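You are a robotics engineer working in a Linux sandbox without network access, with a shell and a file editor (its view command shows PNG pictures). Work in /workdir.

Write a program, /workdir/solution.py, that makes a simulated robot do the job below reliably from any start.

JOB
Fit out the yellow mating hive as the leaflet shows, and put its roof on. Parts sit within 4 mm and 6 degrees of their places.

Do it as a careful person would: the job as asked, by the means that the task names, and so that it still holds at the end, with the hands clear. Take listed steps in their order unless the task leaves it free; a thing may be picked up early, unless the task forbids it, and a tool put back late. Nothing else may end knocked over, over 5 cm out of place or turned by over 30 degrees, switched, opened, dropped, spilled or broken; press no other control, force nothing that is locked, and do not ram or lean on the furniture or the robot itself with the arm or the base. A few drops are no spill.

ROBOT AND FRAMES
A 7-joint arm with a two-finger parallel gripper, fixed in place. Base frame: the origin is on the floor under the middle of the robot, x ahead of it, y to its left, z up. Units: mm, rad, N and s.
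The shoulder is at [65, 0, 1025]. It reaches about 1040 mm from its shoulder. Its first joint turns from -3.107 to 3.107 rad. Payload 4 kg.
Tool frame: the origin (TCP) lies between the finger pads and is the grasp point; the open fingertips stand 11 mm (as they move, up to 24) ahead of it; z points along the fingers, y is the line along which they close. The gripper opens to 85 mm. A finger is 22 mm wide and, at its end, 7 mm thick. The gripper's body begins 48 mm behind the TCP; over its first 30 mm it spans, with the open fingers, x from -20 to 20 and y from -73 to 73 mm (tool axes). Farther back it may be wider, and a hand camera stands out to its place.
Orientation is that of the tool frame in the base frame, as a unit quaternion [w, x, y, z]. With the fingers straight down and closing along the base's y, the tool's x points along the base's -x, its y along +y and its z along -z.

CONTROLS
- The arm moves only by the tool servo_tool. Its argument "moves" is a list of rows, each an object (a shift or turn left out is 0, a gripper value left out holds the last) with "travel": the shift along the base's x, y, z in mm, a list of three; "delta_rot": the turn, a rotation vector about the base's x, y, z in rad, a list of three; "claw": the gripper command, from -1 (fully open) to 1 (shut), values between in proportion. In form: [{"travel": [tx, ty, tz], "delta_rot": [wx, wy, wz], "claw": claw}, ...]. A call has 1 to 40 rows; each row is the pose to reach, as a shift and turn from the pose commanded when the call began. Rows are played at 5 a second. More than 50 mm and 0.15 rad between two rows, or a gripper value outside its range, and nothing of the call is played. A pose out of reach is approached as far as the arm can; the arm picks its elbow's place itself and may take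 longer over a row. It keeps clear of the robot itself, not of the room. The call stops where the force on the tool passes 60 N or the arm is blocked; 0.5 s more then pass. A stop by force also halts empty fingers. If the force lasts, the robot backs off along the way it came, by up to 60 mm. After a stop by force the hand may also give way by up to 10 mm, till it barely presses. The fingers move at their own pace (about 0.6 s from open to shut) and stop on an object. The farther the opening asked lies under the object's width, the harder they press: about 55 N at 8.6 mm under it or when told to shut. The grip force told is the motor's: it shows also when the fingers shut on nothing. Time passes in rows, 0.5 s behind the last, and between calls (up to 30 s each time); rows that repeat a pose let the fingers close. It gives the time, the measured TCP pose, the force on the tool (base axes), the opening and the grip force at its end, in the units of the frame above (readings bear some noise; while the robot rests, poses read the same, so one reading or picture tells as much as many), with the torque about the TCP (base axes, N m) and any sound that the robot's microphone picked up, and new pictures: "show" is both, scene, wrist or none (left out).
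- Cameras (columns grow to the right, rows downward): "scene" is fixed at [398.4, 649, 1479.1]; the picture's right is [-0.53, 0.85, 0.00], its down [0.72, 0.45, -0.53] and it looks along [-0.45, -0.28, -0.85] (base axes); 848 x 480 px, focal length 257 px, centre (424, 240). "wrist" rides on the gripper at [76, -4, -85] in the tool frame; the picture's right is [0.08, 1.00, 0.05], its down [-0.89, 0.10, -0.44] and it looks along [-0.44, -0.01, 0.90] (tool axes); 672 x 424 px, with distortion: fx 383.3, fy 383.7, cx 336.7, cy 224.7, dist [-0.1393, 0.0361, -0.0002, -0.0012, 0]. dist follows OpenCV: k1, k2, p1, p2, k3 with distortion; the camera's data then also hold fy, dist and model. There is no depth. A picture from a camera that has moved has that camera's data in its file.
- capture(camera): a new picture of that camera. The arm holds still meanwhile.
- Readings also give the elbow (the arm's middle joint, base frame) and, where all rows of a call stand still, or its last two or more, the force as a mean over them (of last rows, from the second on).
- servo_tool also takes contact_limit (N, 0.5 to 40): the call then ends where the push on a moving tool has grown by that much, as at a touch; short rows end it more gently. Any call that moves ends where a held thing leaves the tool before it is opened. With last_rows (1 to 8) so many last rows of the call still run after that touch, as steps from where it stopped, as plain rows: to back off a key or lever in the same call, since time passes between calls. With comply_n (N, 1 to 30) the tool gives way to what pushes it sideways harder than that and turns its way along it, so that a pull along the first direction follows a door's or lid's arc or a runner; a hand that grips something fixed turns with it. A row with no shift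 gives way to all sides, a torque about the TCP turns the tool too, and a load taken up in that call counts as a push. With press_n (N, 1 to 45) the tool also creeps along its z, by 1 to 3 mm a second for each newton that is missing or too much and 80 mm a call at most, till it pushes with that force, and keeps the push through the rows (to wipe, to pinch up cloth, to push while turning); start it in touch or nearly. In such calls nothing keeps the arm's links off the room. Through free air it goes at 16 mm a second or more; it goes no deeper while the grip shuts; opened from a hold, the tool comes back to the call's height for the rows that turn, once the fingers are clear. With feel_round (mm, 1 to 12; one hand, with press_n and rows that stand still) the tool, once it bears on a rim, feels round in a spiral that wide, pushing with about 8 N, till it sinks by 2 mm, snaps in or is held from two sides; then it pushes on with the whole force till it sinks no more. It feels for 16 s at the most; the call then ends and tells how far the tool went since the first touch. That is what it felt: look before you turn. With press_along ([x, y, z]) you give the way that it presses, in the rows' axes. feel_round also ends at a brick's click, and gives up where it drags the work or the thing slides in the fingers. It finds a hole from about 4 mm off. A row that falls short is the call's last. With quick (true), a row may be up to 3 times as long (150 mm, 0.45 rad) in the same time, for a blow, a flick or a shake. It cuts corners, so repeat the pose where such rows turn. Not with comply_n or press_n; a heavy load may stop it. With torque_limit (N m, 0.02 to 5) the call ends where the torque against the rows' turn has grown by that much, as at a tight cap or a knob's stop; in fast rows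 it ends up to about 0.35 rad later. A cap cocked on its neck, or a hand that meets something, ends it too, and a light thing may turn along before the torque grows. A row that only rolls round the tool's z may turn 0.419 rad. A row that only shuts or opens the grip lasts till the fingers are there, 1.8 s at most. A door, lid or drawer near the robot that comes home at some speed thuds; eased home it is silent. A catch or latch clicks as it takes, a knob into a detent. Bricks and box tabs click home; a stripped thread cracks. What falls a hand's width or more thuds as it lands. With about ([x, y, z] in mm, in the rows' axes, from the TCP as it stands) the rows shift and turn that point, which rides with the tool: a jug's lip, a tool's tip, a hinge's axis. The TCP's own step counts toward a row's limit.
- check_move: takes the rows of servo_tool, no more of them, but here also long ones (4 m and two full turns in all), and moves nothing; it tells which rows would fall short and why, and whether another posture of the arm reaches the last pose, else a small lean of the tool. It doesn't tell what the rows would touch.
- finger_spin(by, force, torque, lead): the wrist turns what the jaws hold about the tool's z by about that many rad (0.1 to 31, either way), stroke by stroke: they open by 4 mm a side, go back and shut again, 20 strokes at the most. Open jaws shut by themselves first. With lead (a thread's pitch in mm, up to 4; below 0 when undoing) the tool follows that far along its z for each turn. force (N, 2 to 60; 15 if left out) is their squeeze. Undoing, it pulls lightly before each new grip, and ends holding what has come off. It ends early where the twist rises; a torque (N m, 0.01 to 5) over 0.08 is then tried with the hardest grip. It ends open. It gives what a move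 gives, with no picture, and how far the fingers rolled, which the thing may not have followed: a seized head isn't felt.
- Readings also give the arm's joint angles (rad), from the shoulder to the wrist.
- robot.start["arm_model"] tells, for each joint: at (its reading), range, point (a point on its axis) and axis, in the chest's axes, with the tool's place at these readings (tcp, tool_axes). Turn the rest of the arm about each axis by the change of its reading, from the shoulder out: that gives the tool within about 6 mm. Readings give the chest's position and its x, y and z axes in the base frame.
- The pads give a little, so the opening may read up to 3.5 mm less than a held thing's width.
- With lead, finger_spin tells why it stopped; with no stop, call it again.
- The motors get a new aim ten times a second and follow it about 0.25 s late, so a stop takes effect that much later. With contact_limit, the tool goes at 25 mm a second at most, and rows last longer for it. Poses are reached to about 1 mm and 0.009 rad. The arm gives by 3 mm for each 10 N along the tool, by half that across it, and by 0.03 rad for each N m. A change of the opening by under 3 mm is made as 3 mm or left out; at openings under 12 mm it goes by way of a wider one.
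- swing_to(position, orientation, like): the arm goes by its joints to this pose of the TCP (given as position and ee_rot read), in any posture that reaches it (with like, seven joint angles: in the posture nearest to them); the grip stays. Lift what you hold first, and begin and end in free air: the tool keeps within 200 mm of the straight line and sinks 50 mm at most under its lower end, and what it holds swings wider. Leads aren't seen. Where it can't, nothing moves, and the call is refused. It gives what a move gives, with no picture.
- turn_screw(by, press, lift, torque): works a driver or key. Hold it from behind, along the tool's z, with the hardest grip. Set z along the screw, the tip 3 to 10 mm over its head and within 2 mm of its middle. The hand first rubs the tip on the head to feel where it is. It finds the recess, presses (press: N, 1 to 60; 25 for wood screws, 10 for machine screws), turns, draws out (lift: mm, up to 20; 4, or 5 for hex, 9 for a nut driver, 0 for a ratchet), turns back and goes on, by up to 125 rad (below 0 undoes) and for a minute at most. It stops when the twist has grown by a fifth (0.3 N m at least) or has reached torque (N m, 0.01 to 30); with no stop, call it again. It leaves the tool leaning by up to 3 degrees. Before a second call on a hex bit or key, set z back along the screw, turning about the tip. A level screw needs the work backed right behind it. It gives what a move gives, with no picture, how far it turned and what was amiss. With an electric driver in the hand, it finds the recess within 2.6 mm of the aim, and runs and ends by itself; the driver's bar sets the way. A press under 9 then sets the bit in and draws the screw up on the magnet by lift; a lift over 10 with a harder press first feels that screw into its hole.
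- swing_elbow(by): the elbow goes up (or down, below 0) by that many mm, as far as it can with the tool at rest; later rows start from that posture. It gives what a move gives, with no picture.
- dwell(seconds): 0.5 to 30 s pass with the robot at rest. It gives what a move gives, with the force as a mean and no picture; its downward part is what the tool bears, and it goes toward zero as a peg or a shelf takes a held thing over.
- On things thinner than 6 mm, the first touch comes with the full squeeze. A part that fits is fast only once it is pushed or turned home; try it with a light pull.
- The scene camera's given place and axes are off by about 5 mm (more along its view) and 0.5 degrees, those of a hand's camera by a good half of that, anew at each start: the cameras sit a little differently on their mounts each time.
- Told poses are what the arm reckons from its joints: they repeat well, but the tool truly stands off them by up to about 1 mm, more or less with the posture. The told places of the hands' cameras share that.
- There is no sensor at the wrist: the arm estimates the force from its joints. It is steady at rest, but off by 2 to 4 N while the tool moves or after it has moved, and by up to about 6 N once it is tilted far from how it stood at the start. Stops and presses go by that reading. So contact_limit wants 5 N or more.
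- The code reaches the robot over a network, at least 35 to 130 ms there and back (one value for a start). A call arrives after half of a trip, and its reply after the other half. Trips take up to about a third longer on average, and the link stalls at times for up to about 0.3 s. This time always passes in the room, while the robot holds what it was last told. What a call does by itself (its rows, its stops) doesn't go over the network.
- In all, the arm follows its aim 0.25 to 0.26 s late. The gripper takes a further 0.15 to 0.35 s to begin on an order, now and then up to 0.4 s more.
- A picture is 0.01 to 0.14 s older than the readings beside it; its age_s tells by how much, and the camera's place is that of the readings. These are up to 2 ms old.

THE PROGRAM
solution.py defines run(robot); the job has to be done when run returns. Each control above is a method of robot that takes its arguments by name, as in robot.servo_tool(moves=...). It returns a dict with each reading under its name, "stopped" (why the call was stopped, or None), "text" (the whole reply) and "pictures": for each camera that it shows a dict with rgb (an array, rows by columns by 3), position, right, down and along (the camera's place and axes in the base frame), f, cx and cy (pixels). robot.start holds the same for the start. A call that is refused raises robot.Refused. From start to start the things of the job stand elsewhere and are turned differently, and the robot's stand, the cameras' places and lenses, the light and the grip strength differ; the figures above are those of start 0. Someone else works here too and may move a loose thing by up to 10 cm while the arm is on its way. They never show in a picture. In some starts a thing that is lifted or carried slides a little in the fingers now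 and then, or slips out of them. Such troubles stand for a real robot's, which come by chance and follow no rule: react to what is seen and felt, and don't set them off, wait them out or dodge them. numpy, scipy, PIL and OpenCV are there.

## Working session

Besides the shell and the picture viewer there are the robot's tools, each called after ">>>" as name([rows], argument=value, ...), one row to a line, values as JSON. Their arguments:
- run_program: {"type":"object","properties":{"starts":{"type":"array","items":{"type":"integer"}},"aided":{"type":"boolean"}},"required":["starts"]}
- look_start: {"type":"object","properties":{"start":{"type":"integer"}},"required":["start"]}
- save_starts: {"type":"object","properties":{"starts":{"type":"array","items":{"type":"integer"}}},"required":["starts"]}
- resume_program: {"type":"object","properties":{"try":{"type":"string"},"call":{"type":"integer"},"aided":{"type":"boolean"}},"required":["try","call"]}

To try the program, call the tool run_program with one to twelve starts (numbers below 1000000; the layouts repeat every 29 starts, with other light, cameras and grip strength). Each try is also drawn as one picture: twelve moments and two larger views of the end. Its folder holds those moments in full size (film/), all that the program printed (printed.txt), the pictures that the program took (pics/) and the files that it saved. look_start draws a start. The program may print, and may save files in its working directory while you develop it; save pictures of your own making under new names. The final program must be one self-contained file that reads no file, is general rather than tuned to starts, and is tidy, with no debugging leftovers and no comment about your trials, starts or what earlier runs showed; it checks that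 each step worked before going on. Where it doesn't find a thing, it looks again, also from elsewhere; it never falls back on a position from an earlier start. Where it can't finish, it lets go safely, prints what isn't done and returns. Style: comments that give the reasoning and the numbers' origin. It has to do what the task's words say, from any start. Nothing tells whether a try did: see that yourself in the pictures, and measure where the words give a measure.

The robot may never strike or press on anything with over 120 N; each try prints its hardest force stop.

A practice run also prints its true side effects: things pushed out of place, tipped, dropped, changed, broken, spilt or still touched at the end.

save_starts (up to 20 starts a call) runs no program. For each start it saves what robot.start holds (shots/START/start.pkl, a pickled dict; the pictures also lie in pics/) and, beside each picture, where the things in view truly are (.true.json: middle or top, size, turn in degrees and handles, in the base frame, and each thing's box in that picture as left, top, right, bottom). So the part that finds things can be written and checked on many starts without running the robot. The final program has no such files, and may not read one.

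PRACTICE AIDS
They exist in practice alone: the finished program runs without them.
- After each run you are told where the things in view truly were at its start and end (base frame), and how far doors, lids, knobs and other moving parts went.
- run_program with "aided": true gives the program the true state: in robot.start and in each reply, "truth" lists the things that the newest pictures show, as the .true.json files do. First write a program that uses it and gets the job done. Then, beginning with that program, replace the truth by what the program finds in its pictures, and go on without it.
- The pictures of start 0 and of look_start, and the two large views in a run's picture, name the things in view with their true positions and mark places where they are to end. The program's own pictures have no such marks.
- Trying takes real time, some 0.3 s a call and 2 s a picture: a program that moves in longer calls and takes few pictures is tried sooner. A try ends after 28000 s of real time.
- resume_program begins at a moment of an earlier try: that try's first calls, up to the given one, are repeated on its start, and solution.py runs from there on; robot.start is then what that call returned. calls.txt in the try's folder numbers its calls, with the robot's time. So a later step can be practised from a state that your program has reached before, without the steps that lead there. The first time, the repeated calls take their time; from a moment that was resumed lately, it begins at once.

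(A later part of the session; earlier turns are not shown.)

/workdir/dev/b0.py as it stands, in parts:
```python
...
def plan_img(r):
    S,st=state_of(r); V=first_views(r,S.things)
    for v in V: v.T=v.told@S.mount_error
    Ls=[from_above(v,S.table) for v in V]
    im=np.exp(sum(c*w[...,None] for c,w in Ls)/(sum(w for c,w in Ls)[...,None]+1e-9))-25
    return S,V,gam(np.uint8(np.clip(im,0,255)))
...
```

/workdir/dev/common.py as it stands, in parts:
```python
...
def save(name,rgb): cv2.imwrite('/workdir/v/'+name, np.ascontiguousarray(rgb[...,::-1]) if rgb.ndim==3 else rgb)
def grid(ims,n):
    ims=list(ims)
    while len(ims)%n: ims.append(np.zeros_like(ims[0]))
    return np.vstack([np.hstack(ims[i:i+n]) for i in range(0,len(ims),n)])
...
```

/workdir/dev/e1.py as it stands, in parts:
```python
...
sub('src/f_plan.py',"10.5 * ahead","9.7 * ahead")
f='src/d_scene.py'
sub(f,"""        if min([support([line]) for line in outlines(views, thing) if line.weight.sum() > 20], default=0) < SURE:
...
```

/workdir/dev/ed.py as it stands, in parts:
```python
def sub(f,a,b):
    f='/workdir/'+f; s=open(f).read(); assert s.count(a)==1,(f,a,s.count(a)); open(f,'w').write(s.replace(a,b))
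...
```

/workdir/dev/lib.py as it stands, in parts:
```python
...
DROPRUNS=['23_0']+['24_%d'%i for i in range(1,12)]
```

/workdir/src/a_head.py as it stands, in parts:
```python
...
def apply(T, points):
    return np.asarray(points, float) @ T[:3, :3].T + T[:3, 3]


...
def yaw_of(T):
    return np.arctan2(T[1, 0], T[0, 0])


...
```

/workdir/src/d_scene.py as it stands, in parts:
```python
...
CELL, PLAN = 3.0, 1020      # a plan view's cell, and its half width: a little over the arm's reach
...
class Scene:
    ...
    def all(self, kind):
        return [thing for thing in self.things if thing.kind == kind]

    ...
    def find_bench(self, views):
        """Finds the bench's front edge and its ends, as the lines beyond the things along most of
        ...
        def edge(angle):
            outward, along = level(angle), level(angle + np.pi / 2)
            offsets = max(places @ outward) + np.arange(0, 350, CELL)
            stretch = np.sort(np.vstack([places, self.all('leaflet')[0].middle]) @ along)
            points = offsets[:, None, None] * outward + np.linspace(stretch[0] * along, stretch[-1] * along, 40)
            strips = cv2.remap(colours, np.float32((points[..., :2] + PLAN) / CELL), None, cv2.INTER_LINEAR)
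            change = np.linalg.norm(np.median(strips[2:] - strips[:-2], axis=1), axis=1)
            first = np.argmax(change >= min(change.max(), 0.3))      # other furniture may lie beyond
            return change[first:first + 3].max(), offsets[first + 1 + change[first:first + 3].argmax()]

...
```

```bash
cd /workdir && cat src/g_job.py; cat dev/wrap.py
```

```text
# -------------------------------------------------------------------------------------- job

# Survey pictures: bearing and distance of the camera from the shoulder, and its outward lean.
# Together they take in all that the arm can reach between its right and its mast.
SURVEY = ((1.57, 510, 0.25), (1.13, 420, 0.42), (0.61, 420, 0.42), (0.09, 420, 0.42), (-0.44, 420, 0.42))
ORDER = ('excluder', 'feeder', 'frame', 'frame', 'frame', 'slide', 'crown board', 'roof')
ATTEMPTS = 10           # for each part; every move and every fresh look is one
TOUCH, BUMP = 6, 14     # N: the force reading wanders by 4 N, and by more on long or tilting moves
# Spreads of a held part in the tool's axes: the play of the fingers; how well it is known where
# they took it; and how far it may have slid and turned between them.
SETTLING, TAKING = (0.3, 1, 0.3, 0.012, 0.003, 0.012), (1.8, 0.1, 1.8, 0.001, 0.01, 0.001)
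SLIDING = (7, 0.1, 7, 0.001, 0.12, 0.001)
# Offsets at which a part is tried in its seat, in units of its play.
FEELING = ((0, 0), (0, 0), (0, 1), (0, -1), (1, 0), (-1, 0), (1, 1), (-1, -1), (1, -1), (-1, 1), (0, 2), (0, -2),
           (2, 0), (-2, 0))


class Job:
    def __init__(self, robot):
        self.robot, self.arm, self.scene = robot, Arm(robot), Scene()
        self.vantages = itertools.cycle(((0, 0), (0.1, 170), (0.3, 60), (0, 200)))
        self.view = View(robot.start['pictures']['wrist'], [], [])
        self.plan = Planner(self.arm, self.scene, inverse(self.arm.T) @ self.view.told)

    def picture(self):
        plan = self.plan
        view = self.view = View(self.robot.capture(camera='wrist')['pictures']['wrist'], [], self.scene.things)
        self.arm.T = view.told @ inverse(plan.mount)       # newer than the last reading
        view.T, view.hand = view.told @ self.scene.mount_error, plan.bodies(self.arm.T)
        if plan.held:
            plan.held.T = self.arm.T @ inverse(plan.grip.T)
        return view

    def rise(self):
        if self.plan.headroom(self.arm.aim) < 10:
            self.arm.move(self.plan.above(self.arm.aim), contact_limit=BUMP)

    def travel(self, T):
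        self.rise()
        top = self.plan.above(T)
        for angles in self.plan.route(top):
            self.arm.swing(angles)
        if abs(top - T).max() > 1:
            self.arm.move(T, contact_limit=BUMP)

    def picture_from(self, T):
        self.travel(T)
        return self.picture()

    def look_at(self, thing, side):
        return self.picture_from(self.plan.viewpoint(thing, side))

    def survey(self):
        """Pictures of the whole bench. Each survey is taken from other places than the last, as
        one thing may hide another."""
        shift, reach = next(self.vantages)
        views = []
        for bearing, far, lean in SURVEY:
            outward = level(bearing - shift)
            eye = self.arm.shoulder + (far + reach) * outward + (250 - reach / 2) * Z
            views.append(self.picture_from(self.plan.sighting(eye, (lean - reach / 900) * outward - Z, bearing - shift)))
        return views

    def measure(self):
        """Finds the bench and the things, and calibrates the camera on them."""
        scene, arm = self.scene, self.arm
        views = self.survey()
        scene.begin(views)
        for kind in list(RESTS)[1:]:
            scene.things += [scene.make(kind, pose(), found=False) for _ in range(ORDER.count(kind) or 1)]
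            scene.find(kind, views)
            if kind in ('crown board', 'hive', 'slide'):
                scene.calibrate(views, (4, 3, 2))
        scene.find_leaflet(views)
        scene.things.append(Thing('robot', ROBOT, pose(arm.shoulder)))
        # Only with the hand turned and tilted does an error of the mount differ from a shift of the things.
        hive = self.hive
        if not hive.found:
            raise Trouble('the hive was not found')
        for spin in (-1.6, 0, 1.6):
            T = standing(hive.middle, arm.bearing(hive.middle) + spin) @ DOWNWARD
            views.append(self.picture_from(self.plan.above(T, 80)))
            scene.align(views[-1])
        scene.calibrate(views, (5, 3, 2, 2))
        scene.update(views)
        scene.find_bench(views)
        if min(support(outlines([view], hive)) for view in views[-3:]) < 0.5:
            raise Trouble('the hive does not show at one place in all pictures')

    def seek(self, part, hints=()):
        """Looks from four sides for a part that may lie anyhow. If it shows only weakly or far from
        the middle, it is looked at again there; if not at all, the places round about are searched."""
        scene, first = self.scene, part.T
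        self.plan.tallest = 1.8 * RIM      # it may stand on top of something
        for search_round in range(6):
            views, guess = [], part.middle
            for azimuth in self.arm.bearing(guess) + (np.arange(4) + (search_round + 1) / 2) * np.pi / 2:
                with contextlib.suppress(Trouble):
                    views.append(self.look_at(part, 1.5 * Z + level(azimuth)))
            scene.confirm(views)
            worth, part.T = scene.hunt(part, views, [part.T, *hints]) if views else (0, first)
            if worth > (0 if search_round else 0.04) and np.linalg.norm((part.middle - guess)[:2]) < 90:
                part.found = True
                break
            if not worth:
                part.T = moved(first, 170 * level(self.arm.bearing(guess) + search_round * np.pi / 2))
        self.plan.tallest = RIM

    def take_stock(self, kind, hints):
        """Clears the hand, and finds anew all that is not yet fitted."""
        held = self.plan.held
        self.put_back()
        self.rise()
        self.arm.grip(WIDEST)
        if held and not held.found:
            self.seek(held, [self.origin.T, *hints])
        self.scene.update(self.survey())
        for part in self.scene.all(kind):
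            if not part.found:
                self.seek(part, hints)

    @property
    def hive(self):
        return self.scene.all('hive')[0]

    def seats(self, holder, place, depth, home, play, drop=0, yaws=(0, np.pi)):
        size = self.scene.size
        return [Seat(holder, standing(size * np.array(place), yaw), size * depth, size * home, play, drop)
                for yaw in yaws]

    def take(self, part, grip, views):
        """Grips a part and lifts it clear."""
        arm, plan = self.arm, self.plan
        opening = plan.opening(part, part.T @ grip.T, grip.width)[0]
        arm.grip(opening)
        self.scene.refit(part, views + [self.picture_from(part.T @ grip.T @ pose(-BACK_OFF * Z))])
        goal, self.origin = part.T @ grip.T, plan.present_seat(part)
        arm.move(goal @ pose(-0.7 * BACK_OFF * Z), contact_limit=BUMP)
        arm.line(goal, 3, contact_limit=TOUCH)
        short = np.linalg.norm(difference(arm.T, goal)[0])
        if short < 3:
            arm.grip(0)
        # The pads give by up to 3.5 mm, and a skewed part turns square to them.
        if short >= 3 or not (-4.5 if grip.firm else -11) < arm.opening - grip.width < 2:
            felt = f'stopped {short:.0f} mm short of' if short >= 3 else f'shut to {arm.opening} mm on'
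            self.withdraw(opening)
            raise Trouble(f'the fingers {felt} the {part.kind}')
        # The pads have centred and squared the part; its other three freedoms stay as they were.
        shift, rotation = difference(pose(), inverse(goal) @ arm.T)
        self.taken = grip.T @ moved(pose(), shift * (1, 0, 1), rotation * Y)
        plan.held, plan.grip = part, grip._replace(T=self.taken)
        if self.origin.aside.any():
            arm.move(moved(arm.aim, self.origin.aside), contact_limit=BUMP)
        arm.move(moved(arm.aim, (self.origin.depth + HOVER) * Z), contact_limit=25)

    def check_hold(self, view):
        """Measures how the part sits in the fingers. If it slides at all, it is mostly downward, as
        it is turned now or was on its way. Where the picture tells nothing, the last measure stands."""
        plan, tool = self.plan, self.arm.T
        T = tool @ inverse(self.taken)
        up = T[:3, :3] @ self.origin.T[2, :3]
        ups = unit(np.linspace(Z, up, 1 if up[2] > 0.9 else 4))
        trials = [(moved(T, -sink * up), (SETTLING, TAKING, SETTLING), 0.045 * np.sqrt(sink))
                  for sink, up in [(0, Z), *itertools.product((3, 5, 7, 10, 13), ups)]]
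        trials += [(start, (SETTLING, SLIDING, SETTLING), 0.25) for start in (plan.held.T, moved(T, -7 * Z))]
        best_fit(plan.held, [view], trials, tool @ pose(12 * Z))
        if support(outlines([view], plan.held)) > SURE:
            plan.grip = plan.grip._replace(T=inverse(plan.held.T) @ tool)

    def put(self, seat):
        """Lowers the held part into a seat until it bears there, and lets go. Where it is caught
        on the way, it is lifted a little, looked at again and tried a little to one side."""
        arm, plan, part = self.arm, self.plan, self.plan.held
        wide = part.kind in ('crown board', 'roof')       # these hide the hive below them

        def over(height, offset=(0, 0)):
            return moved(seat_pose(seat) @ pose((*offset, 0)) @ plan.grip.T, height * Z)

        def look():
            if seat.holder:
                self.check_hold(self.picture())
                if not wide:
                    self.scene.refit(seat.holder, [self.view])

        if wide and seat.holder:
            self.scene.refit(seat.holder, [self.picture_from(T) for T in plan.lookouts(over(0), seat.holder, self.view)])
        aside = (0, -4 if part.kind == 'slide' and seat.holder is self.hive else 0)    # off the wall
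        self.travel(plan.above(over(seat.depth + HOVER, aside)))
        look()
        height = seat.depth
        arm.move(over(height + 8, aside), contact_limit=BUMP)
        for offset in np.array(FEELING) * seat.play:
            look()
            if arm.line(over(height + 4, offset), 2, contact_limit=TOUCH):
                arm.line(over(-12, offset), 2, contact_limit=TOUCH)
            height = arm.T[2, 3] - over(0)[2, 3]
            if height < -10:
                raise Trouble(f'nothing bears the {part.kind} at its place')
            if height < seat.home:
                part.T = seat_pose(seat)
                return self.withdraw(min(plan.opening(part, arm.T, plan.grip.width)[0], arm.opening + 11))
            arm.move(moved(arm.aim, 7 * Z), 3)
        raise Trouble(f'the {part.kind} stops {height:.0f} mm above its place')

    def withdraw(self, opening):
        """Opens the fingers as far as given, and takes them out along their axis."""
        self.plan.held = None
        self.arm.grip(opening)
        self.arm.line(self.arm.aim @ pose(-BACK_OFF * Z), contact_limit=BUMP)
        self.rise()
        self.arm.grip(WIDEST)

    def put_back(self):
        """Sets a held part down where it came from, or else on the bare bench, or else on whatever
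        is below it. One that has slipped out is thought to lie under the hand."""
        arm, plan, part = self.arm, self.plan, self.plan.held
        if not part:
            return
        seats = [seat for seat in plan.clearings(part) if plan.merit(part, seat, plan.grip) > -np.inf]
        for seat in [self.origin, *seats[:2], None][int(self.origin.aside.any()):]:
            with contextlib.suppress(Trouble):
                arm.grip(0)
                part.T = arm.T @ inverse(plan.grip.T)
                fall = (self.scene.table - part.heights.min()) * Z
                if arm.opening < plan.grip.width / 2:
                    plan.held, part.T, part.found = None, moved(part.T, fall), False
                elif seat:
                    self.put(seat)
                else:
                    arm.line(moved(arm.aim, fall), contact_limit=TOUCH)
                    part.T = arm.T @ inverse(plan.grip.T)
                    self.withdraw(arm.opening + 11)
            if not plan.held:
                return
        raise Trouble(f'the {part.kind} cannot be set down')

    def inspect(self, thing, twist):
        """Looks at a thing from two sides, and at the hive if the thing is on it. If it does not
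        show, it is looked at from two other sides. Gives the views."""
        fitted = thing.gap(self.hive) < 2
        T = (self.hive if fitted else thing).T
        front = -1.3 * T[:3, 1] * (1, 1, 0) * (thing.kind in ('slide', 'roof'))      # from there the entrance shows
        for turned, least in ((twist, SURE), (twist + 0.7, FAINT + 0.05)):
            views = [self.look_at(thing, 1.3 * Z + apply(turn(s * turned * Z), front + s * level(yaw_of(T))))
                     for s in SIDES]
            with contextlib.suppress(Trouble):
                if fitted:
                    self.scene.refit(self.hive, views, least)
                if self.scene.refit(thing, views, least):
                    return views
        thing.found = False
        raise Trouble(f'the {thing.kind} was not found')

    def install(self, kind, seats, slots=()):
        """Gets a part into one of its seats, and ends only when it has been seen there."""
        plan, tried, failed = self.plan, [], []

        def turn_of(part):
            """A part that has reached the hive comes first, and one that lies under another last."""
            return plan.hindrance(part) > 3, part.gap(self.hive) > 2, failed.count(part), misfit(part, seats)

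        part = trouble = None
        for _ in range(ATTEMPTS):
            try:
                if trouble:
                    self.take_stock(kind, [seat_pose(seats[0])])
                part = min((thing for thing in self.scene.loose if thing.kind == kind), key=turn_of)
                views = self.inspect(part, -0.4 * (len(failed) % 3 == 2))
                if misfit(part, seats) < 0.9:
                    part.holder = self.hive
                    return
                grip, seat = plan.choose(part, [seats, slots] + 2 * [plan.clearings(part)], tried)
                if seat.holder not in (None, self.hive):
                    self.inspect(seat.holder, 0)      # it may be out of view once the part is held
                tried.append(grip.T)
                self.take(part, grip, views)
                self.put(seat)
                trouble = None
            except Trouble as met:
                print(f'Looking again, as {met}.')
                trouble, failed = met, failed + [part]
        raise Trouble(f'the {kind} could not be brought to its place')

    def stand_clear(self):
        self.put_back()
        self.travel(self.plan.above(self.arm.aim, 120))

    def work(self):
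        try:
            self.measure()
        except Trouble:
            self.measure()
        hive, block = self.hive, self.scene.all('block')[0]
        self.install('excluder', self.seats(hive, (GROOVE, 0, FLOOR), RIM - FLOOR, 22, (1, 1.5)))
        self.install('feeder', self.seats(hive, (68, 0, FLOOR), RIM - FLOOR, 15, (2, 2)))
        for x in NOTCHES:
            self.install('frame', self.seats(hive, (x, 0, NOTCH - 78), RIM - NOTCH + 78, 8.3, (1, 1), drop=7))
        slots = [seat for y, yaw in ((SHORT_SLOT, 0), (5, np.pi / 2), (42, np.pi / 2), (80, np.pi / 2))
                 for seat in self.seats(block, (0, y, SLOT_FLOOR), SLOT_TOP - SLOT_FLOOR, 13, (1, 0.5), 6, (yaw, yaw + np.pi))]
        self.install('slide', self.seats(hive, (ENTRANCE, -WALL - GUIDE_GAP / 2, FLOOR), GUIDE_TOP - FLOOR, 18, (1.5, 0.8), 8, [0]),
                     slots)
        self.install('crown board', self.seats(hive, (0, 0, LEDGE), RIM - LEDGE, 2.3, (1.5, 1.5)))
        self.install('roof', self.seats(hive, (0, 0, 102), RIM - 102, 5, (1.5, 1.5)))


def run(robot):
    job = Job(robot)
    try:
        job.work()
        print('The hive is fitted out and has its roof on.')
    except (Trouble, robot.Refused) as trouble:
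        fitted = [thing.kind for thing in job.scene.things if thing.holder]
        print(f'Not done, as {trouble}. Still to be fitted: {", ".join(ORDER[len(fitted):])}.')
    with contextlib.suppress(Trouble, robot.Refused):
        job.stand_clear()


# ---- development wrapper
import pickle, time, traceback, sys
np.set_printoptions(suppress=True, precision=1, linewidth=220, sign=' ')
_log = None; _n = [0]; _job = [None]; _truth = [None]
def L(*a): print(*a, file=_log, flush=True)
def D(A, B):
    s, r = difference(pose(), inverse(A) @ B); return '[%.1f %.1f %.1f | %.1f %.1f %.1f]' % (*s, *np.degrees(r))
NAMES={'hive':'hive body','roof':'hive roof','crown board':'crown board','frame':'wax frame','stand':'frame stand','feeder':'fondant feeder','excluder':'queen excluder','block':'slotted block','slide':'entrance slide','leaflet':'mating hive leaflet'}
def _err(t):
    Ls = [o for o in _truth[0] or [] if o['name'] == NAMES.get(t.kind)]
    if not Ls: return ''
    m = t.middle; o = min(Ls, key=lambda o: np.linalg.norm(o['centre'] - m)); per = 360 if t.kind in ('hive', 'block', 'leaflet') else 180
    return 'ERR %.1f,%.1f,%.1f/%.1f tilt %s' % (*(m - o['centre']), (np.degrees(yaw_of(t.T)) - o['yaw'] + per / 2) % per - per / 2, o.get('tilt'))
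class _Proxy:
    def __init__(s, r): s._r = r; s.start = r.start; s.Refused = r.Refused
    def __getattr__(s, k):
        f = getattr(s._r, k)
        def g(**kw):
            r = f(**kw); _n[0] += 1
            if k == 'capture': _truth[0] = r.get('truth')
            return r
        return g
def _patch(cls, name):
    def deco(f):
        old = getattr(cls, name); setattr(cls, name, lambda self, *a, **k: f(old, self, *a, **k))
    return deco
@_patch(Arm, 'arrived')
def _(old, s, T):
    sh, ro = difference(T, s.T); snd = [l for l in s.reply['text'].split('\n') if l.split(':')[0] not in ('time','position','ee_rot','force','wrist_torque','grip_width','gripper_force','joint angles','elbow','chest position','chest axes','truth','mean force','stops so far',"joints allow a turn about the tool's z of")]
    L('   #%d t%.0f' % (_n[0], s.reply['time']), sys._getframe(2).f_code.co_name, s.T[:3, 3].round(), 'e', sh, ro * 1000, 'F', s.reply['force'], 'w', s.opening, *[x.replace('the force on the tool changed by as much as was asked','TOUCH').split("; the commanded")[0][:200] for x in snd]); return old(s, T)
@_patch(View, '__init__')
def _(old, s, p, *a):
    old(s, p, *a); s.n = _n[0]; s.meta = {k: v for k, v in p.items() if k != 'rgb'}
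_bf = best_fit; _fits = []
def best_fit(thing, views, trials, frame):
    T0 = thing.T; _bf(thing, views, trials, frame); M = pose(thing.shape.middle); r = ['%.2f(%.0f)' % (shows(l.view, thing), l.weight.sum()) for l in outlines(views, thing)]
    L('  fit%d' % len(_fits), thing.kind, sys._getframe(1).f_code.co_name[0] + '.' + sys._getframe(2).f_code.co_name, [v.n for v in views], *r, D(T0 @ M, thing.T @ M), _err(thing))
    S = _job[0].scene
    _fits.append(dict(kind=thing.kind, T0=T0, T=thing.T, trials=trials, frame=frame, size=S.size, table=S.table, r=r, others=[(t.kind, t.T) for t in S.things if t is not thing and t.kind in MODELS], views=[(v.n, v.meta, v.T, [(h.shape.lo, h.shape.hi, h.T) for h in v.hand if h.shape is not thing.shape]) for v in views], truth=_truth[0]))
def _trace(cls, name):
    @_patch(cls, name)
    def _(old, s, *a, **k):
        L(name.upper(), *[x.kind for x in a if isinstance(x, Thing)], *[x for x in a if isinstance(x, str)], 'cpu %.0f' % time.process_time())
        return old(s, *a, **k)
for _k in ('take', 'put', 'withdraw', 'take_stock', 'put_back', 'install'):
    if hasattr(Job, _k): _trace(Job, _k)
@_patch(Trouble, '__init__')
def _(old, s, *a): old(s, *a); L('TROUBLE', *a)
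@_patch(Job, '__init__')
def _(old, s, r): _job[0] = s; old(s, r)
@_patch(Job, 'measure')
def _(old, s, *a):
    r = old(s, *a); S = s.scene
    L('MEASURED table %.1f size %.4f (%.1f) mount' % (S.table, S.size, S.size * 224), D(pose(), S.mount_error), *['\n   %s %s %.0f %s' % (t.kind, t.middle, np.degrees(yaw_of(t.T)), _err(t)) for t in S.things]); return r
@_patch(Planner, 'choose')
def _(old, s, part, *a):
    g, seat = old(s, part, *a)
    L('  choose %.0f+%.0f' % (s.merit(part, s.present_seat(part), g), s.merit(part, seat, g)), g.T[:3, 3], 'lean %.0f w %.0f' % (np.degrees(np.arccos(-g.T[2, 2])), g.width), g.firm, seat.holder and seat.holder.kind)
    return g, seat
@_patch(Scene, 'update')
def _(old, s, views):
    T = [t.middle for t in s.loose]; old(s, views)
    L('  update', *['%s %s %.2f moved %.0f;' % (t.kind, t.found, support(outlines(views, t)), np.linalg.norm(t.middle - m)) for t, m in zip(s.loose, T) if not t.found or np.linalg.norm(t.middle - m) > 3])
@_patch(Scene, 'hunt')
def _(old, s, t, views, hints):
    _seeks.append(dict(_state(), kind=t.kind, index=s.things.index(t), views=_views(views), truth=[o for o in _truth[0] or [] if o['name'] == NAMES[t.kind]], hints=hints))
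    w, T = old(s, t, views, hints)
    L('  hunt%d' % (len(_seeks) - 1), t.kind, len(views), 'w %.3f' % w, t.at(T).middle - s.table * Z, 'off %.0f tilt %.0f' % (np.linalg.norm((t.at(T).middle - t.middle)[:2]), np.degrees(np.arccos(np.clip(T[2, 2], -1, 1)))), _err(t.at(T)), *[u.kind for u in s.things if not u.found and u is not t]); return w, T
@_patch(Job, 'check_hold')
def _(old, s, v):
    G = s.plan.grip.T; old(s, v); L('  hold', D(G, s.plan.grip.T), 'total', D(s.taken, s.plan.grip.T))
@_patch(Arm, 'line')
def _(old, s, T, pace=20, **k):
    r = old(s, T, pace, **k); f = sys._getframe(2)
    if f.f_code.co_name == 'put' and (not r or T[2, 3] < f.f_locals['over'](-2)[2, 3]): L('  height %.1f' % (s.T[2, 3] - f.f_locals['over'](0)[2, 3]), f.f_locals['offset'])
    return r
@_patch(Job, 'inspect')
def _(old, s, part, *a):
    r = old(s, part, *a)
    if part.gap(s.hive) < 2: L('  seen', part.kind, D(s.hive.T, part.T), '/k', apply(inverse(s.hive.T), part.T[:3, 3]) / s.scene.size)
    return r
_states = []; _DROPS = {}; _rng = np.random.default_rng(0); _seeks = []
def _state():
    j = _job[0]; S = j.scene
    return dict(n=_n[0], start={k: j.robot.start[k] for k in ('arm_model', 'chest position', 'chest axes')}, mount=j.plan.mount, table=S.table, size=S.size, mount_error=S.mount_error,
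                things=[(t.kind, t.T, bool(t.holder), t.found) for t in S.things], places=S.places, bench=(S.bench.shape.lo, S.bench.shape.hi, S.bench.T))
def _views(V): return [(v.n, v.meta, v.T, [(h.shape.lo, h.shape.hi, h.T) for h in v.hand]) for v in V]
@_patch(Job, 'picture')
def _(old, s):
    r = old(s)
    if s.scene.bench: _states.append(_state())
    return r
@_patch(Arm, 'swing')
def _(old, s, angles):
    held = _job[0].plan.held; todo = _DROPS.get(held.kind) if held else None
    if todo and todo[0] is not None:
        Ts = [s.tool(q) for q in np.linspace(s.angles, angles, 400)]; way = np.cumsum([0] + [np.linalg.norm(difference(a, b)[0]) for a, b in zip(Ts, Ts[1:])])
        t = np.cumsum([0] + [max(np.linalg.norm(difference(a, b)[0]) / 25, np.linalg.norm(difference(a, b)[1]) / 0.13) for a, b in zip(Ts, Ts[1:])])
        idx = np.searchsorted(t, np.arange(1, t[-1])).tolist()[:36] + [399] * (3 if t[-1] < 36 else 0); dist = min(todo.pop(0), way[idx[-3]]); k = int(np.searchsorted(way[idx], dist)); idx = idx[:k + 2]
        rows = [dict(travel=difference(s.aim, Ts[i])[0].tolist(), delta_rot=difference(s.aim, Ts[i])[1].tolist(), **({'claw': 1 - 2 * min(s.opening + 14, 85) / 85} if j >= k - 1 else {})) for j, i in enumerate(idx)]
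        s.read(s.robot.servo_tool(moves=rows)); s.aim = Ts[idx[-1]] if np.linalg.norm(difference(s.T, Ts[idx[-1]])[0]) < 4 else s.T; L('DROPPED', held.kind, 'after %.0f' % dist)
        raise Trouble('the part has slipped out of the fingers')
    return old(s, angles)
@_patch(Job, 'withdraw')
def _(old, s, *a):
    todo = _DROPS.get(s.plan.held.kind) if s.plan.held else None
    if todo and todo[0] is None: todo.pop(0)
    return old(s, *a)
_run = run
def run(robot):
    global _log, _rng
    _rng = np.random.default_rng(int(abs(sum(robot.start['position'])) * 1000))
    _log = open('log.txt', 'w'); t0 = time.time()
    pickle.dump(robot.start, open('start.pickle', 'wb'))
    try: _run(_Proxy(robot))
    except Exception: L(traceback.format_exc()); print('CRASH')
    L('END real %.0f cpu %.0f calls %d' % (time.time() - t0, time.process_time(), _n[0]))
    for n, o in (('fits', _fits), ('states', _states), ('seeks', _seeks)): pickle.dump(o, open(n + '.pickle', 'wb'))
```

```bash
cd /workdir/dev && cat b1.py; echo ------; cat f3.py; echo ------; cat x2.py; echo -----; cat x8.py; echo -----; cat restore.py; cat mkres.py; cat ed.py; cat lg.sh; cat p2.py; cat lib.py
```

```text
from b0 import *
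import time
out={}; ims=[]
for r in DROPRUNS:
    S,V,im=plan_img(r); t0=time.time(); S.find_bench(V); b=S.bench; out[r]=(S.places,b.shape.lo,b.shape.hi,b.T)
    print(r,'%.1fs'%(time.time()-t0),np.degrees(yaw_of(b.T)).round(1),b.shape.hi[0,0].round(),(b.shape.hi-b.shape.lo)[0,1].round(),end='; ')
pickle.dump(out,open('cache/bench.pk','wb'))
from f3 import *
for r in ('24_5','24_2','24_7','24_11'):
    f,S,t,V=load_seek(r,1); t.T=H[r,1][f['index']][1]; k=S.size
    g=np.dstack(np.meshgrid(np.arange(-60,60,.5),np.arange(-4,101,.5))); x=0; V=[max(V,key=lambda v:abs(unit(v.T[:3,3]-t.middle)@t.T[:3,0]))]; print(r,t.T[2,2])
    ims.append(gam(np.uint8(np.clip(np.median([v.light(v.project(apply(t.T,k*np.dstack([x+0*g[...,0],g])))) for v in V],0),0,255))))
save('a.png',grid(ims,4))
------
from lib import *
import sys,time
H={**pickle.load(open('cache/hunt0.pk','rb')),**pickle.load(open('cache/hunt1.pk','rb'))}
def fallen(r,i):
    f=seeks(r)[i]; S=scene_of(dict(f,things=H[r,i])); t=S.things[f['index']]; h=S.all('hive')[0]; k=S.size
    for j in range(i): S.things[seeks(r)[j]['index']].T=h.T@pose((0,0,10))
    if t.kind in ('crown board','roof'):
        for u in S.things:
            if u.kind in ('frame','slide'): u.T=h.T@pose((0,0,10))
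    if t.kind=='frame':
        for u in S.things:
            if u.kind in ('feeder','excluder'): u.T=h.T@pose((68*k if u.kind=='feeder' else 28*k,0,10))
    S.things[:]=[u for u in S.things if u.found or u.kind!='block']
    return S,planner_of(r,f,S),t
def seats_of(S,kind):
    h=S.all('hive')[0]; k=S.size; p,d,drop={'frame':((-40,0,22),94,7),'excluder':((28,0,10),106,0),'feeder':((68,0,10),106,0),'crown board':((0,0,110),6,0),'roof':((0,0,102),14,0)}[kind]
    L=[Seat(h,standing(k*np.array(p),y),d*k,drop=drop) for y in (0,np.pi)]
    if kind=='excluder': L+=[s._replace(T=s.T@turn(np.pi*X,k*48.5*Z)) for s in L]
    return L
if __name__=='__main__':
  for r in DROPRUNS[int(sys.argv[2])::2]:
    for i in eval(sys.argv[1]):
        S,P,t=fallen(r,i); t0=time.time(); fin=seats_of(S,t.kind); here=P.present_seat(t)
        row=[r,i,t.kind[:5],'far%.0f tilt%.0f low%.0f hind%.1f'%(np.linalg.norm((t.middle-P.arm.shoulder)[:2]),np.degrees(np.arccos(np.clip(t.T[2,2],-1,1))),t.heights.min()-S.table,P.hindrance(t))]+([here.aside.round(),'%.1f'%P.hindrance(t,here.aside)] if here.aside.any() else [])
        for _ in range(4):
            try: g,seat=P.choose(t,[fin]+[P.clearings(t)]*2,[])
            except Trouble: row.append('NONE'); break
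            row.append('%s(%.0f+%.0f c%.0f l%.0f w%.0f)'%(seat.holder and seat.holder.kind,P.merit(t,P.present_seat(t),g),P.merit(t,seat,g),g.cost,np.degrees(np.arccos(-(t.T@g.T)[2,2])),g.width)); t.T=seat_pose(seat)
            if seat.holder: break
        print(*row,'%.0fs'%(time.time()-t0),flush=True)
------
def _run(robot):
    job = Job(robot); job.measure(); S, plan, arm = job.scene, job.plan, job.arm; hive = job.hive
    seats = {'excluder': job.seats(hive, (GROOVE, 0, FLOOR), RIM - FLOOR, 22, (1, 1.5)), 'feeder': job.seats(hive, (68, 0, FLOOR), RIM - FLOOR, 15, (2, 2)),
             'frame': job.seats(hive, (-40, 0, NOTCH - 78), RIM - NOTCH + 78, 8.3, (1, 1), drop=7), 'crown board': job.seats(hive, (0, 0, LEDGE), RIM - LEDGE, 2.3, (1.5, 1.5)),
             'roof': job.seats(hive, (0, 0, 102), RIM - 102, 5, (1.5, 1.5))}
    top = [0]; oc = Planner.ceiling; Planner.ceiling = lambda s, p: max(oc(s, p), top[0]); real = 0
    for kind in ('frame', 'excluder', 'feeder', ('crown board', 'roof')[_rng.integers(2)]):
        try:
            part = S.all(kind)[_rng.integers(len(S.all(kind)))]; V = job.inspect(part, 0); grip, seat = plan.choose(part, [seats[kind]], [])
            job.take(part, grip, V); _DROPS[kind] = [_rng.uniform(0, 1) ** 1.5 * 300]
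            job.travel(plan.above(moved(seat_pose(seat) @ grip.T, (seat.depth + HOVER) * Z)))
        except Trouble: pass
        if not plan.held: continue
        job.put_back(); top[0] = S.table + 200; job.rise(); arm.grip(WIDEST); guess = part.T
        V = []; tr = []
        for a in np.arange(4) * np.pi / 2 + arm.bearing(part.middle) + np.pi / 4:
            with contextlib.suppress(Trouble): V.append(job.look_at(part, 1.5 * Z + level(a))); tr += [o for o in _truth[0] if o['name'] == NAMES[kind]]
        _seeks.append(dict(_state(), kind=kind, index=S.things.index(part), views=_views(V), truth=tr))
        o = max(tr, key=lambda o: min([999] + [np.linalg.norm(t.middle - o['centre']) for t in S.all(kind) if t is not part]), default=None)
        L('LANDED', kind, o and (o['centre'] - part.middle * (1, 1, 0) - S.table * Z, o['tilt']))
        if o: real = max(real, 2 * o['centre'][2] - S.table if o['centre'][2] < S.table + 90 else o['centre'][2] + 70)
        top[0] = real
-----
def tr(kind): return [[o[k] for k in ('centre', 'yaw', 'tilt')] for o in _truth[0] or [] if o['name'] == NAMES[kind]]
def _run(robot):
    job = Job(robot); job.measure(); S, plan, arm = job.scene, job.plan, job.arm; e = S.all('excluder')[0]; b = S.all('stand')[0]
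    n = min((s * b.T[:3, 1] for s in SIDES), key=lambda n: n[1]); yaw = np.arctan2(n[1], n[0]); foot = b.T[:3, 3] + n * 69.5 * S.size
    seats = [Seat(None, standing(foot + 24 * n, yaw) @ turn(0.12 * Y) @ turn(q * Z)) for q in (0, np.pi)]
    V = job.inspect(e, 0); grip, seat = plan.choose(e, [seats], []); job.take(e, grip, V); job.put(seat); job.picture()
    def look():
        job.picture_from(plan.above(standing(e.middle, yaw + np.pi) @ DOWNWARD, 20)); c = tr('excluder')[0][0]
        e.T = standing((*c[:2], S.table + 1.5), yaw) @ turn(np.pi / 2 * Y) @ turn(np.pi * Z) @ pose(-e.shape.middle); S.refit(b, [job.view]); L('STATE', tr('excluder'), tr('stand'))
    for name, w, yy, tilt, lean in (('outer', 34, 24, -0.03, 0), ('inner', 34, -17, 0.15, 0), ('outerlean', 34, 24, -0.03, 0.35)):
        look(); g = e.gap(b); F = standing(e.middle * (1, 1, 0) + S.table * Z + 48.5 * S.size * n, yaw)
        T0 = F @ turn(tilt * Y) @ turn(lean * X) @ turn(-np.pi / 2 * Z) @ DOWNWARD; T0 = T0 @ pose((PAD * np.sign(round(T0[2, 0], 2)), yy * np.sign(T0[:3, 1] @ n), -tip_ahead(w)))
        arm.grip(w); first = moved(T0, 8 * n); job.travel(moved(first, 8 * Z)); arm.line(moved(first, -9 * Z), 1, contact_limit=6)
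        r = robot.dwell(seconds=1); dz = r['position'][2] - first[2, 3]; L('STATE', name, 'touch %.2f' % dz, r['force']); T0 = moved(T0, (dz + 0.8) * Z)
        arm.move(moved(T0, 8 * n)); arm.move(moved(T0, -(g + 3) * n), 2); job.picture(); L('STATE pushed', tr('excluder'), tr('stand'), arm.reply['force'], arm.T[2, 3] - T0[2, 3])
        arm.move(moved(T0, -(g + 9) * n + 12 * Z), 0.7); job.picture(); L('STATE lifted', tr('excluder'), tr('stand'), arm.reply['force']); arm.move(moved(arm.aim, 15 * n))
    look(); arm.grip(0); T0 = standing(e.middle + 25.5 * Z, yaw + np.pi) @ DOWNWARD; job.travel(moved(T0, 8 * Z)); arm.line(moved(T0, -9 * Z), 1, contact_limit=6)
    for d, ro in ((25 * n, 0), (40 * np.cross(Z, n), 0), (-40 * np.cross(Z, n), 0.3)):
        arm.read(robot.servo_tool(moves=[{'travel': (d * s).tolist(), 'delta_rot': [0, 0, ro * s]} for s in [0, 0, 0, *np.linspace(0, 1, 10)]], press_n=10)); arm.aim = arm.T; job.picture(); L('STATE drag', d, tr('excluder'), arm.reply['force'])
    job.rise()
-----
import base64, zlib
def _run(robot):
    st = pickle.loads(zlib.decompress(base64.b64decode(_BLOB))); _n[0] = _N0
    r = robot.dwell(seconds=0.5); r = dict(r, **st['start']); r['pictures'] = robot.capture(camera='wrist')['pictures']; robot.start = r
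    job = Job(robot); S = job.scene; job.plan.mount = st['mount']
    S.table, S.size, S.mount_error, S.places = st['table'], st['size'], st['mount_error'], st['places']; lo, hi, T = st['bench']; S.bench = Thing('bench', Shape([list(zip(lo[0], hi[0]))]), T)
    for kind, T, held, found in st['things']:
        t = S.make(kind, T) if kind in MODELS else Thing('leaflet', Shape([(span(245), (0.72 * z - 10, 215), (z, z + 29)) for z in range(0, 290, 29)]), T) if kind == 'leaflet' else None
        if t: t.found, t.holder = found, held or None; S.things.append(t)
    for t in S.things:
        if t.holder: t.holder = job.hive
    S.things.append(Thing('robot', ROBOT, pose(job.arm.shoulder)))
    body(job)
def tr(kind): return [{k: o[k] for k in ('centre', 'yaw', 'tilt')} for o in _truth[0] or [] if o['name'] == NAMES[kind]]
# mkres.py RUN STATE body.py : builds solution.py = src + wrap + restored state + body
import sys, base64, zlib, re
from lib import *
r, idx, body = sys.argv[1], int(sys.argv[2]), sys.argv[3]
d = run_dir(r)
if os.path.exists(d + '/states.pickle'):
    st = [s for s in pickle.load(open(d + '/states.pickle', 'rb')) if s['n'] <= idx][-1]
else:
    s0 = pickle.load(open(d + '/start.pickle', 'rb')); a = Arm(FakeRobot(s0))
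    f = [f for f in pickle.load(open(d + '/fits.pickle', 'rb')) if f['views'][-1][0] <= idx][-1]
    n, meta, T, _ = f['views'][-1]; told = View(dict(meta, rgb=np.zeros((4, 4, 3))), [], []).told
    m = re.search(r'leaflet \[(.*?)\] (\S+)', open(d + '/log.txt').read())
    L = standing(np.array(m[1].split(), float), np.radians(float(m[2]))) @ pose((0, -102.5, -145))
    things = [(k, T_, False, True) for k, T_ in f['others'] + [(f['kind'], f['T'])]] + [('leaflet', L, False, True)]
    st = dict(n=n, start={k: s0[k] for k in ('arm_model', 'chest position', 'chest axes')}, mount=inverse(a.T) @ View(s0['pictures']['wrist'], [], []).told,
              table=f['table'], size=f['size'], mount_error=inverse(told) @ T, things=things, bench=[t[1][:3, 3] for t in things[:-1]])
blob = base64.b64encode(zlib.compress(pickle.dumps(st))).decode()
src = ''.join(open(f).read() for f in sorted(_g.glob('/workdir/src/*.py'))) if 0 else ''.join(open(f).read() for f in sorted(glob.glob('/workdir/src/*.py')))
src += open('/workdir/dev/wrap.py').read() + '\n_BLOB = %r\n_N0 = %d\n' % (blob, idx) + open('/workdir/dev/restore.py').read() + open(body).read()
compile(src, 'solution.py', 'exec'); open('/workdir/solution.py', 'w').write(src); print('state at', st['n'])
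def sub(f,a,b):
    f='/workdir/'+f; s=open(f).read(); assert s.count(a)==1,(f,a,s.count(a)); open(f,'w').write(s.replace(a,b))
def between(f,a,b,new):
    f='/workdir/'+f; s=open(f).read(); assert s.count(a)==1,(f,a,s.count(a)); i=s.index(a); j=s.index(b,i) if b else len(s); open(f,'w').write(s[:i]+new+s[j:])
#!/bin/sh
# short summary of runs: lg.sh 016
for d in /workdir/runs/$1_*; do echo "== $(basename $d)"; python3 - $d <<'P'
import sys,re
out=[]
for l in open(sys.argv[1]+'/log.txt'):
    l=l.strip()
    if l.startswith('fit'): last=re.sub(r' \[[^]]*\]| tilt.*','',l)
    if l.startswith('INSTALL'): out.append('|'+l.split()[1][:5])
    elif l.startswith('choose') and 'lean' in l: out.append('>%s(%s,%s)'%(l.split()[-1][:1],l.split()[1],l.split('lean')[1].split()[0]))
    elif l.startswith('height'): out.append('t'+l.split()[1])
    elif 'TOUCH' in l: pass
    elif l.startswith('TROUBLE'): out.append('!!'+(last if 'not show' in l else l[8:60])+'!!')
    elif l.startswith('#') and not re.search(r'w [\d.]+$',l): out.append('<'+l.split(' w ')[1][:90]+'>')
    elif l.startswith('hold'):
        v=[float(x) for x in re.findall(r'-?[\d.]+',l)][:6]
        if max(map(abs,v[:3]))>1.8 or max(map(abs,v[3:]))>1.5: out.append('hold'+l.split(']')[0][4:]+']')
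    elif l.startswith(('update ','hunt','DROPPED','drag','File')): out.append(re.sub(r' \[[^]]*\]','',l))
    elif l.startswith('END') or 'Error' in l: out.append(l)
print(*out)
P
done
from lib import *
import sys,time
for s in eval(sys.argv[1]):
    S,P=true_scene(s); h=S.all('hive')[0]; k=S.size; t0=time.time(); row=[]; a=P.arm
    def seats(h,place,depth,n=2,y0=0): return [Seat(h,standing(k*np.array(place),y+y0),depth*k,drop=8) for y in (0,np.pi)[:n]]
    S.places=[t.middle for t in S.things if t.kind in MODELS]; S.bench=Thing('bench',Shape([(span(2000),span(2000),(0,S.table))]),pose()); S.all('excluder')[0].T=seat_pose(seats(h,(GROOVE,0,FLOOR),106)[0]); S.all('feeder')[0].T=seat_pose(seats(h,(68,0,FLOOR),106)[0])
    for f,x in zip(S.all('frame'),NOTCHES): f.T=seat_pose(seats(h,(x,0,22),94)[0])
    sl=S.all('slide')[0]; b=S.all('block')[0]; fin=seats(h,(ENTRANCE,-WALL-2.3,FLOOR),35,1); slots=seats(b,(0,SHORT_SLOT,6),22)+[q for y in (5,42,80) for q in seats(b,(0,y,6),22,2,np.pi/2)]
    def pol(T,ax): return '%3.0f@%3.0f/%4.0f'%(np.linalg.norm((T[:3,3]-a.shoulder)[:2]),np.degrees(a.bearing(T[:3,3])),np.degrees(wrap(np.arctan2(ax[1],ax[0])-a.bearing(T[:3,3]))))
    F=seat_pose(fin[0]); Q=seat_pose(slots[0])
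    row+=['slide',pol(sl.T,sl.T[:3,2]),'knob' if sl.T[2,1]>0 else 'flat','slot',pol(Q,-Q[:3,1]),'fin',pol(F,-F[:3,1])]
    G=grips_of('slide',k); W=P.present_seat(sl).depth; row+=['n',sum(P.merit(sl,Seat(None,sl.T,W),g)>-np.inf for g in G),sum(P.merit(sl,fin[0],g)>-np.inf for g in G)]
    for i in range(4):
        try: g,seat=P.choose(sl,[fin,slots]+[P.clearings(sl)]*2,[])
        except Trouble: row.append('NONE'); break
        row.append('%s(%.0f+%.0f %s%.0f,%.0f)'%(seat.holder and seat.holder.kind,P.merit(sl,P.present_seat(sl),g),P.merit(sl,seat,g),'' if g.firm else 'R%d '%g.cost,np.degrees(np.arccos(-g.T[2,2])),g.width)); sl.T=seat_pose(seat)
        if seat.holder is h: break
    print('%2d'%s,*row,'%.0fs'%(time.time()-t0),flush=True)
import glob as _g
from common import *
for _f in sorted(_g.glob('/workdir/src/*.py')): exec(compile(open(_f).read(),_f,'exec'))
np.set_printoptions(suppress=True,precision=2,linewidth=220)
def tool_of(p): return pose(p['tcp'],Rotation.from_quat(np.roll(p['q'],-1)).as_matrix())
def view_of(p,things=()):
    T=tool_of(p); lens=apply(inverse(T),p['position']) if 'scene' not in p['name'] else np.array([80,0,-83.])
    v=View(p,[Thing('hand',hand_shape(p['grip'],tuple(lens)),T)],things); v.rgb=p['rgb']; v.name=p['name']; return v
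def truth_of(P):
    out={}
    for p in P:
        for t in p['truth'] or []:
            L=out.setdefault(t['name'],[])
            if all(np.linalg.norm(np.subtract(t['centre'],o['centre']))>8 for o in L): L.append(t)
    return out
def overlay(v,things,k=1.0,col=(0,255,255)):
    im=up(gam(v.rgb),k)
    for t in things:
        for l in outlines([v],t):
            w,o=l.match(2)
            for q,ww,oo in zip(l.pixels,w/l.weight,o): cv2.circle(im,tuple(np.round(((q+.5)*k-.5)*16).astype(int).tolist()),14,col if ww*np.exp(-.5*oo*oo)>.35 else (255,0,255),-1,cv2.LINE_AA,4)
    return im
RUNS=['012_start%d'%s for s in range(29,39)]+['011_start%d'%s for s in (10,15,18)]

NAMES={'hive':'hive body','roof':'hive roof','crown board':'crown board','frame':'wax frame','stand':'frame stand','feeder':'fondant feeder','excluder':'queen excluder','block':'slotted block','slide':'entrance slide','leaflet':'mating hive leaflet'}
def err(t,T):
    L=T.get(NAMES[t.kind])
    if not L: return '?'
    m=t.middle; o=min(L,key=lambda o:np.linalg.norm(o['centre']-m)); per=360 if t.kind in ('hive','block','leaflet') else 180
    return '%.0f,%.0f,%.0f/%.0f'%(*(m-o['centre']),(np.degrees(yaw_of(t.T))-o['yaw']+per/2)%per-per/2)
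def crop(v,t,k=5,h=56,things=None,out=400,at=None):
    im=overlay(v,things or [t],k); c=((v.project(t.middle if at is None else at)+.5)*k).astype(int); c=np.clip(c,0,im.shape[1::-1]); im=cv2.copyMakeBorder(im,*[h*k]*4,0)
    return cv2.resize(im[c[1]:c[1]+2*h*k,c[0]:c[0]+2*h*k],(out,out),interpolation=cv2.INTER_AREA)
class FakeRobot:
    def __init__(s,start): s.start=start
def true_scene(s):
    L={}
    for q in (s,s+29):
        if q<40:
            for t in truth(q):
                if q==s or t['name'] not in L or L[t['name']][0]['q']==q: t['q']=q; L.setdefault(t['name'],[]).append(t)
    h=L['hive body'][0]; S=Scene(); S.table=h['foot_top_z'][0]; S.size=k=h['size'][0]/224
    def add(kind,t,rest=pose()):
        th=S.make(kind,standing((0,0,S.table),np.radians(t['yaw']))@pose(rest[:3,3]*k,rest[:3,:3])); th.T=moved(th.T,(t['centre']-th.middle)*[1,1,0]); S.things.append(th); return th
    for kind in ('hive','roof','crown board','feeder'): add(kind,L[NAMES[kind]][0])
    F=[add('frame',t,pose((0,0,21))) for t in L['wax frame']]
    S.things.append(S.make('stand',standing((*np.mean([f.middle[:2] for f in F],0),S.table),yaw_of(F[0].T))))
    e=add('excluder',L['queen excluder'][0],pose((0,0,6))); S.things.append(S.make('block',S.within(e,(0,-42.5,-6))))
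    t=L['entrance slide'][0]; add('slide',t,RESTS['slide'][t['tilt']>85][0])
    if 'mating hive leaflet' in L:
        t=L['mating hive leaflet'][0]
        S.things.append(Thing('leaflet',Shape([(span(245), (0.72 * z - 40, 185), (z, z + 29)) for z in range(0, 290, 29)]),standing((*t['centre'][:2],S.table),np.radians(t['yaw']))@pose((0,30-t['size'][1]/2,0))))
    st=load(s); a=Arm(FakeRobot(st)); w=st['pictures']['wrist']
    return S,Planner(a,S,inverse(a.T)@pose(w['position'],square(np.column_stack([w['right'],w['down'],w['along']]))))
def run_dir(r): return _g.glob(f'/workdir/runs/{r.split("_")[0].zfill(3)}_start{r.split("_")[1]}')[0]
def pic(r,n):
    d=run_dir(r); f=sorted(_g.glob(d+'/pics/*_wrist.png'),key=lambda p:int(os.path.basename(p).split('_')[0]))[1+captures(r).index(n)][:-4]
    m=json.load(open(f+'.json')); m['rgb']=cv2.imread(f+'.png')[...,::-1]; return m
def load_fit(r,i):
    f=pickle.load(open(run_dir(r)+'/fits.pickle','rb'))[i]; S=Scene(); S.size=f['size']; S.table=f['table']
    S.things+=[S.make(*o) for o in f['others']]; t=S.make(f['kind'],f['T']); S.things.append(t); V=[]
    for n,meta,T,hands in f['views']:
        p=dict(meta,rgb=pic(r,n)['rgb']); v=View(p,[Thing('hand',Shape([list(zip(a,b)) for a,b in zip(lo,hi)]),H) for lo,hi,H in hands],S.things); v.T=T; v.rgb=p['rgb']; V.append(v)
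    return f,S,t,V
def D(A,B):
    s,r=difference(pose(),inverse(A)@B); return '[%.1f %.1f %.1f | %.1f %.1f %.1f]'%(*s,*np.degrees(r))
def captures(r): return [int(l.split()[0]) for l in open(run_dir(r)+'/calls.txt') if 'capture' in l]
def first_views(r,things,count=5):
    f=run_dir(r)+'/start.pickle'; st=pickle.load(open(f,'rb')) if os.path.exists(f) else load(int(r.split('_')[1])); a=Arm(FakeRobot(st)); mount=inverse(a.T)@View(st['pictures']['wrist'],[],[]).told; V=[]
    for n in captures(r)[:count]:
        p=pic(r,n); v=View(p,[],things); v.hand=[Thing('hand',hand_shape(85,tuple(mount[:3,3])),v.told@inverse(mount))]; v.rgb=p['rgb']; V.append(v)
    return V
LEAF=Shape([(span(245), (0.72 * z - 10, 215), (z, z + 29)) for z in range(0, 290, 29)])
def scene_of(st):
    S=Scene(); S.table,S.size,S.mount_error=st['table'],st['size'],st['mount_error']
    if 'places' in st: S.places=st['places']; lo,hi,T=st['bench']; S.bench=Thing('bench',Shape([list(zip(lo[0],hi[0]))]),T)
    for kind,T,held,found in st['things']:
        t=S.make(kind,T) if kind in MODELS else Thing(kind,globals().get('LEAFLET',LEAF) if kind=='leaflet' else ROBOT,T); t.found,t.holder=found,held or None; S.things.append(t)
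    for t in S.things:
        if t.holder: t.holder=S.all('hive')[0]
    return S
def views_of(r,L,S):
    V=[]
    for n,meta,T,hands in L:
        p=dict(meta,rgb=pic(r,n)['rgb']); v=View(p,[Thing('hand',Shape([list(zip(a,b)) for a,b in zip(lo,hi)]),H) for lo,hi,H in hands],S.things); v.T=T; v.rgb=p['rgb']; V.append(v)
    return V
def seeks(r): return pickle.load(open(run_dir(r)+'/seeks.pickle','rb'))
def load_seek(r,i):
    f=seeks(r)[i]; S=scene_of(f); return f,S,S.things[f['index']],views_of(r,f['views'],S)
def planner_of(r,f,S): return Planner(Arm(FakeRobot(pickle.load(open(run_dir(r)+'/start.pickle','rb')))),S,f['mount'])
DROPRUNS=['23_0']+['24_%d'%i for i in range(1,12)]
```

```bash
cd /workdir/dev && export OMP_NUM_THREADS=1 && cat b0.py && python - <<'E'
from ed import *
sub('src/d_scene.py',"""            stretch = np.sort(np.vstack([places, self.all('leaflet')[0].middle]) @ along)
""","""            stretch = np.sort(places @ along)
""")
E
cat > b1.py <<'E'
from b0 import *
import time
out={}; ims=[]
for r in DROPRUNS:
    S,V,im=plan_img(r); t0=time.time(); S.find_bench(V); b=S.bench; out[r]=(S.places,b.shape.lo,b.shape.hi,b.T)
    print(r,'%.1fs'%(time.time()-t0),np.degrees(yaw_of(b.T)).round(1),b.shape.hi[0,0].round(),(b.shape.hi-b.shape.lo)[0,1].round(),end='; ')
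    im=np.ascontiguousarray(im); k=im.shape[0]/(2*PLAN); c=apply(b.T,b.shape.corners)[[1,3,7,5],:2]; cv2.polylines(im,[np.int32((c+PLAN)*k)],True,(255,0,255),2); ims.append(cv2.resize(im,(400,400)))
pickle.dump(out,open('cache/bench.pk','wb'))
save('a.png',grid(ims,4))
E
python b1.py
```

```text
from lib import *
def state_of(r):
    d=run_dir(r)
    if os.path.exists(d+'/states.pickle'):
        st=pickle.load(open(d+'/states.pickle','rb'))[0]; S=scene_of(st); return S,st
def plan_img(r):
    S,st=state_of(r); V=first_views(r,S.things)
    for v in V: v.T=v.told@S.mount_error
    Ls=[from_above(v,S.table) for v in V]
    im=np.exp(sum(c*w[...,None] for c,w in Ls)/(sum(w for c,w in Ls)[...,None]+1e-9))-25
    return S,V,gam(np.uint8(np.clip(im,0,255)))
if __name__=='__main__':
    save('a.png',grid([lab(cv2.resize(plan_img(r)[2][::-1][:480,170:],None,fx=.75,fy=.75,interpolation=cv2.INTER_AREA),r) for r in DROPRUNS],4))
23_0 0.3s -130.1 -376.0 1357.0; 24_1 0.4s -148.9 -368.0 1355.0; 24_2 0.4s -140.8 -301.0 1360.0; 24_3 0.4s -136.0 -329.0 1355.0; 24_4 0.4s -167.8 -366.0 1358.0; 24_5 0.4s -131.8 -387.0 1358.0; 24_6 0.4s -136.6 -366.0 1356.0; 24_7 0.5s -149.2 -343.0 1359.0; 24_8 0.4s -146.1 -392.0 1360.0; 24_9 0.4s -138.4 -425.0 1106.0; 24_10 0.4s -151.8 -334.0 1355.0; 24_11 0.4s -140.8 -404.0 1357.0; 
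```

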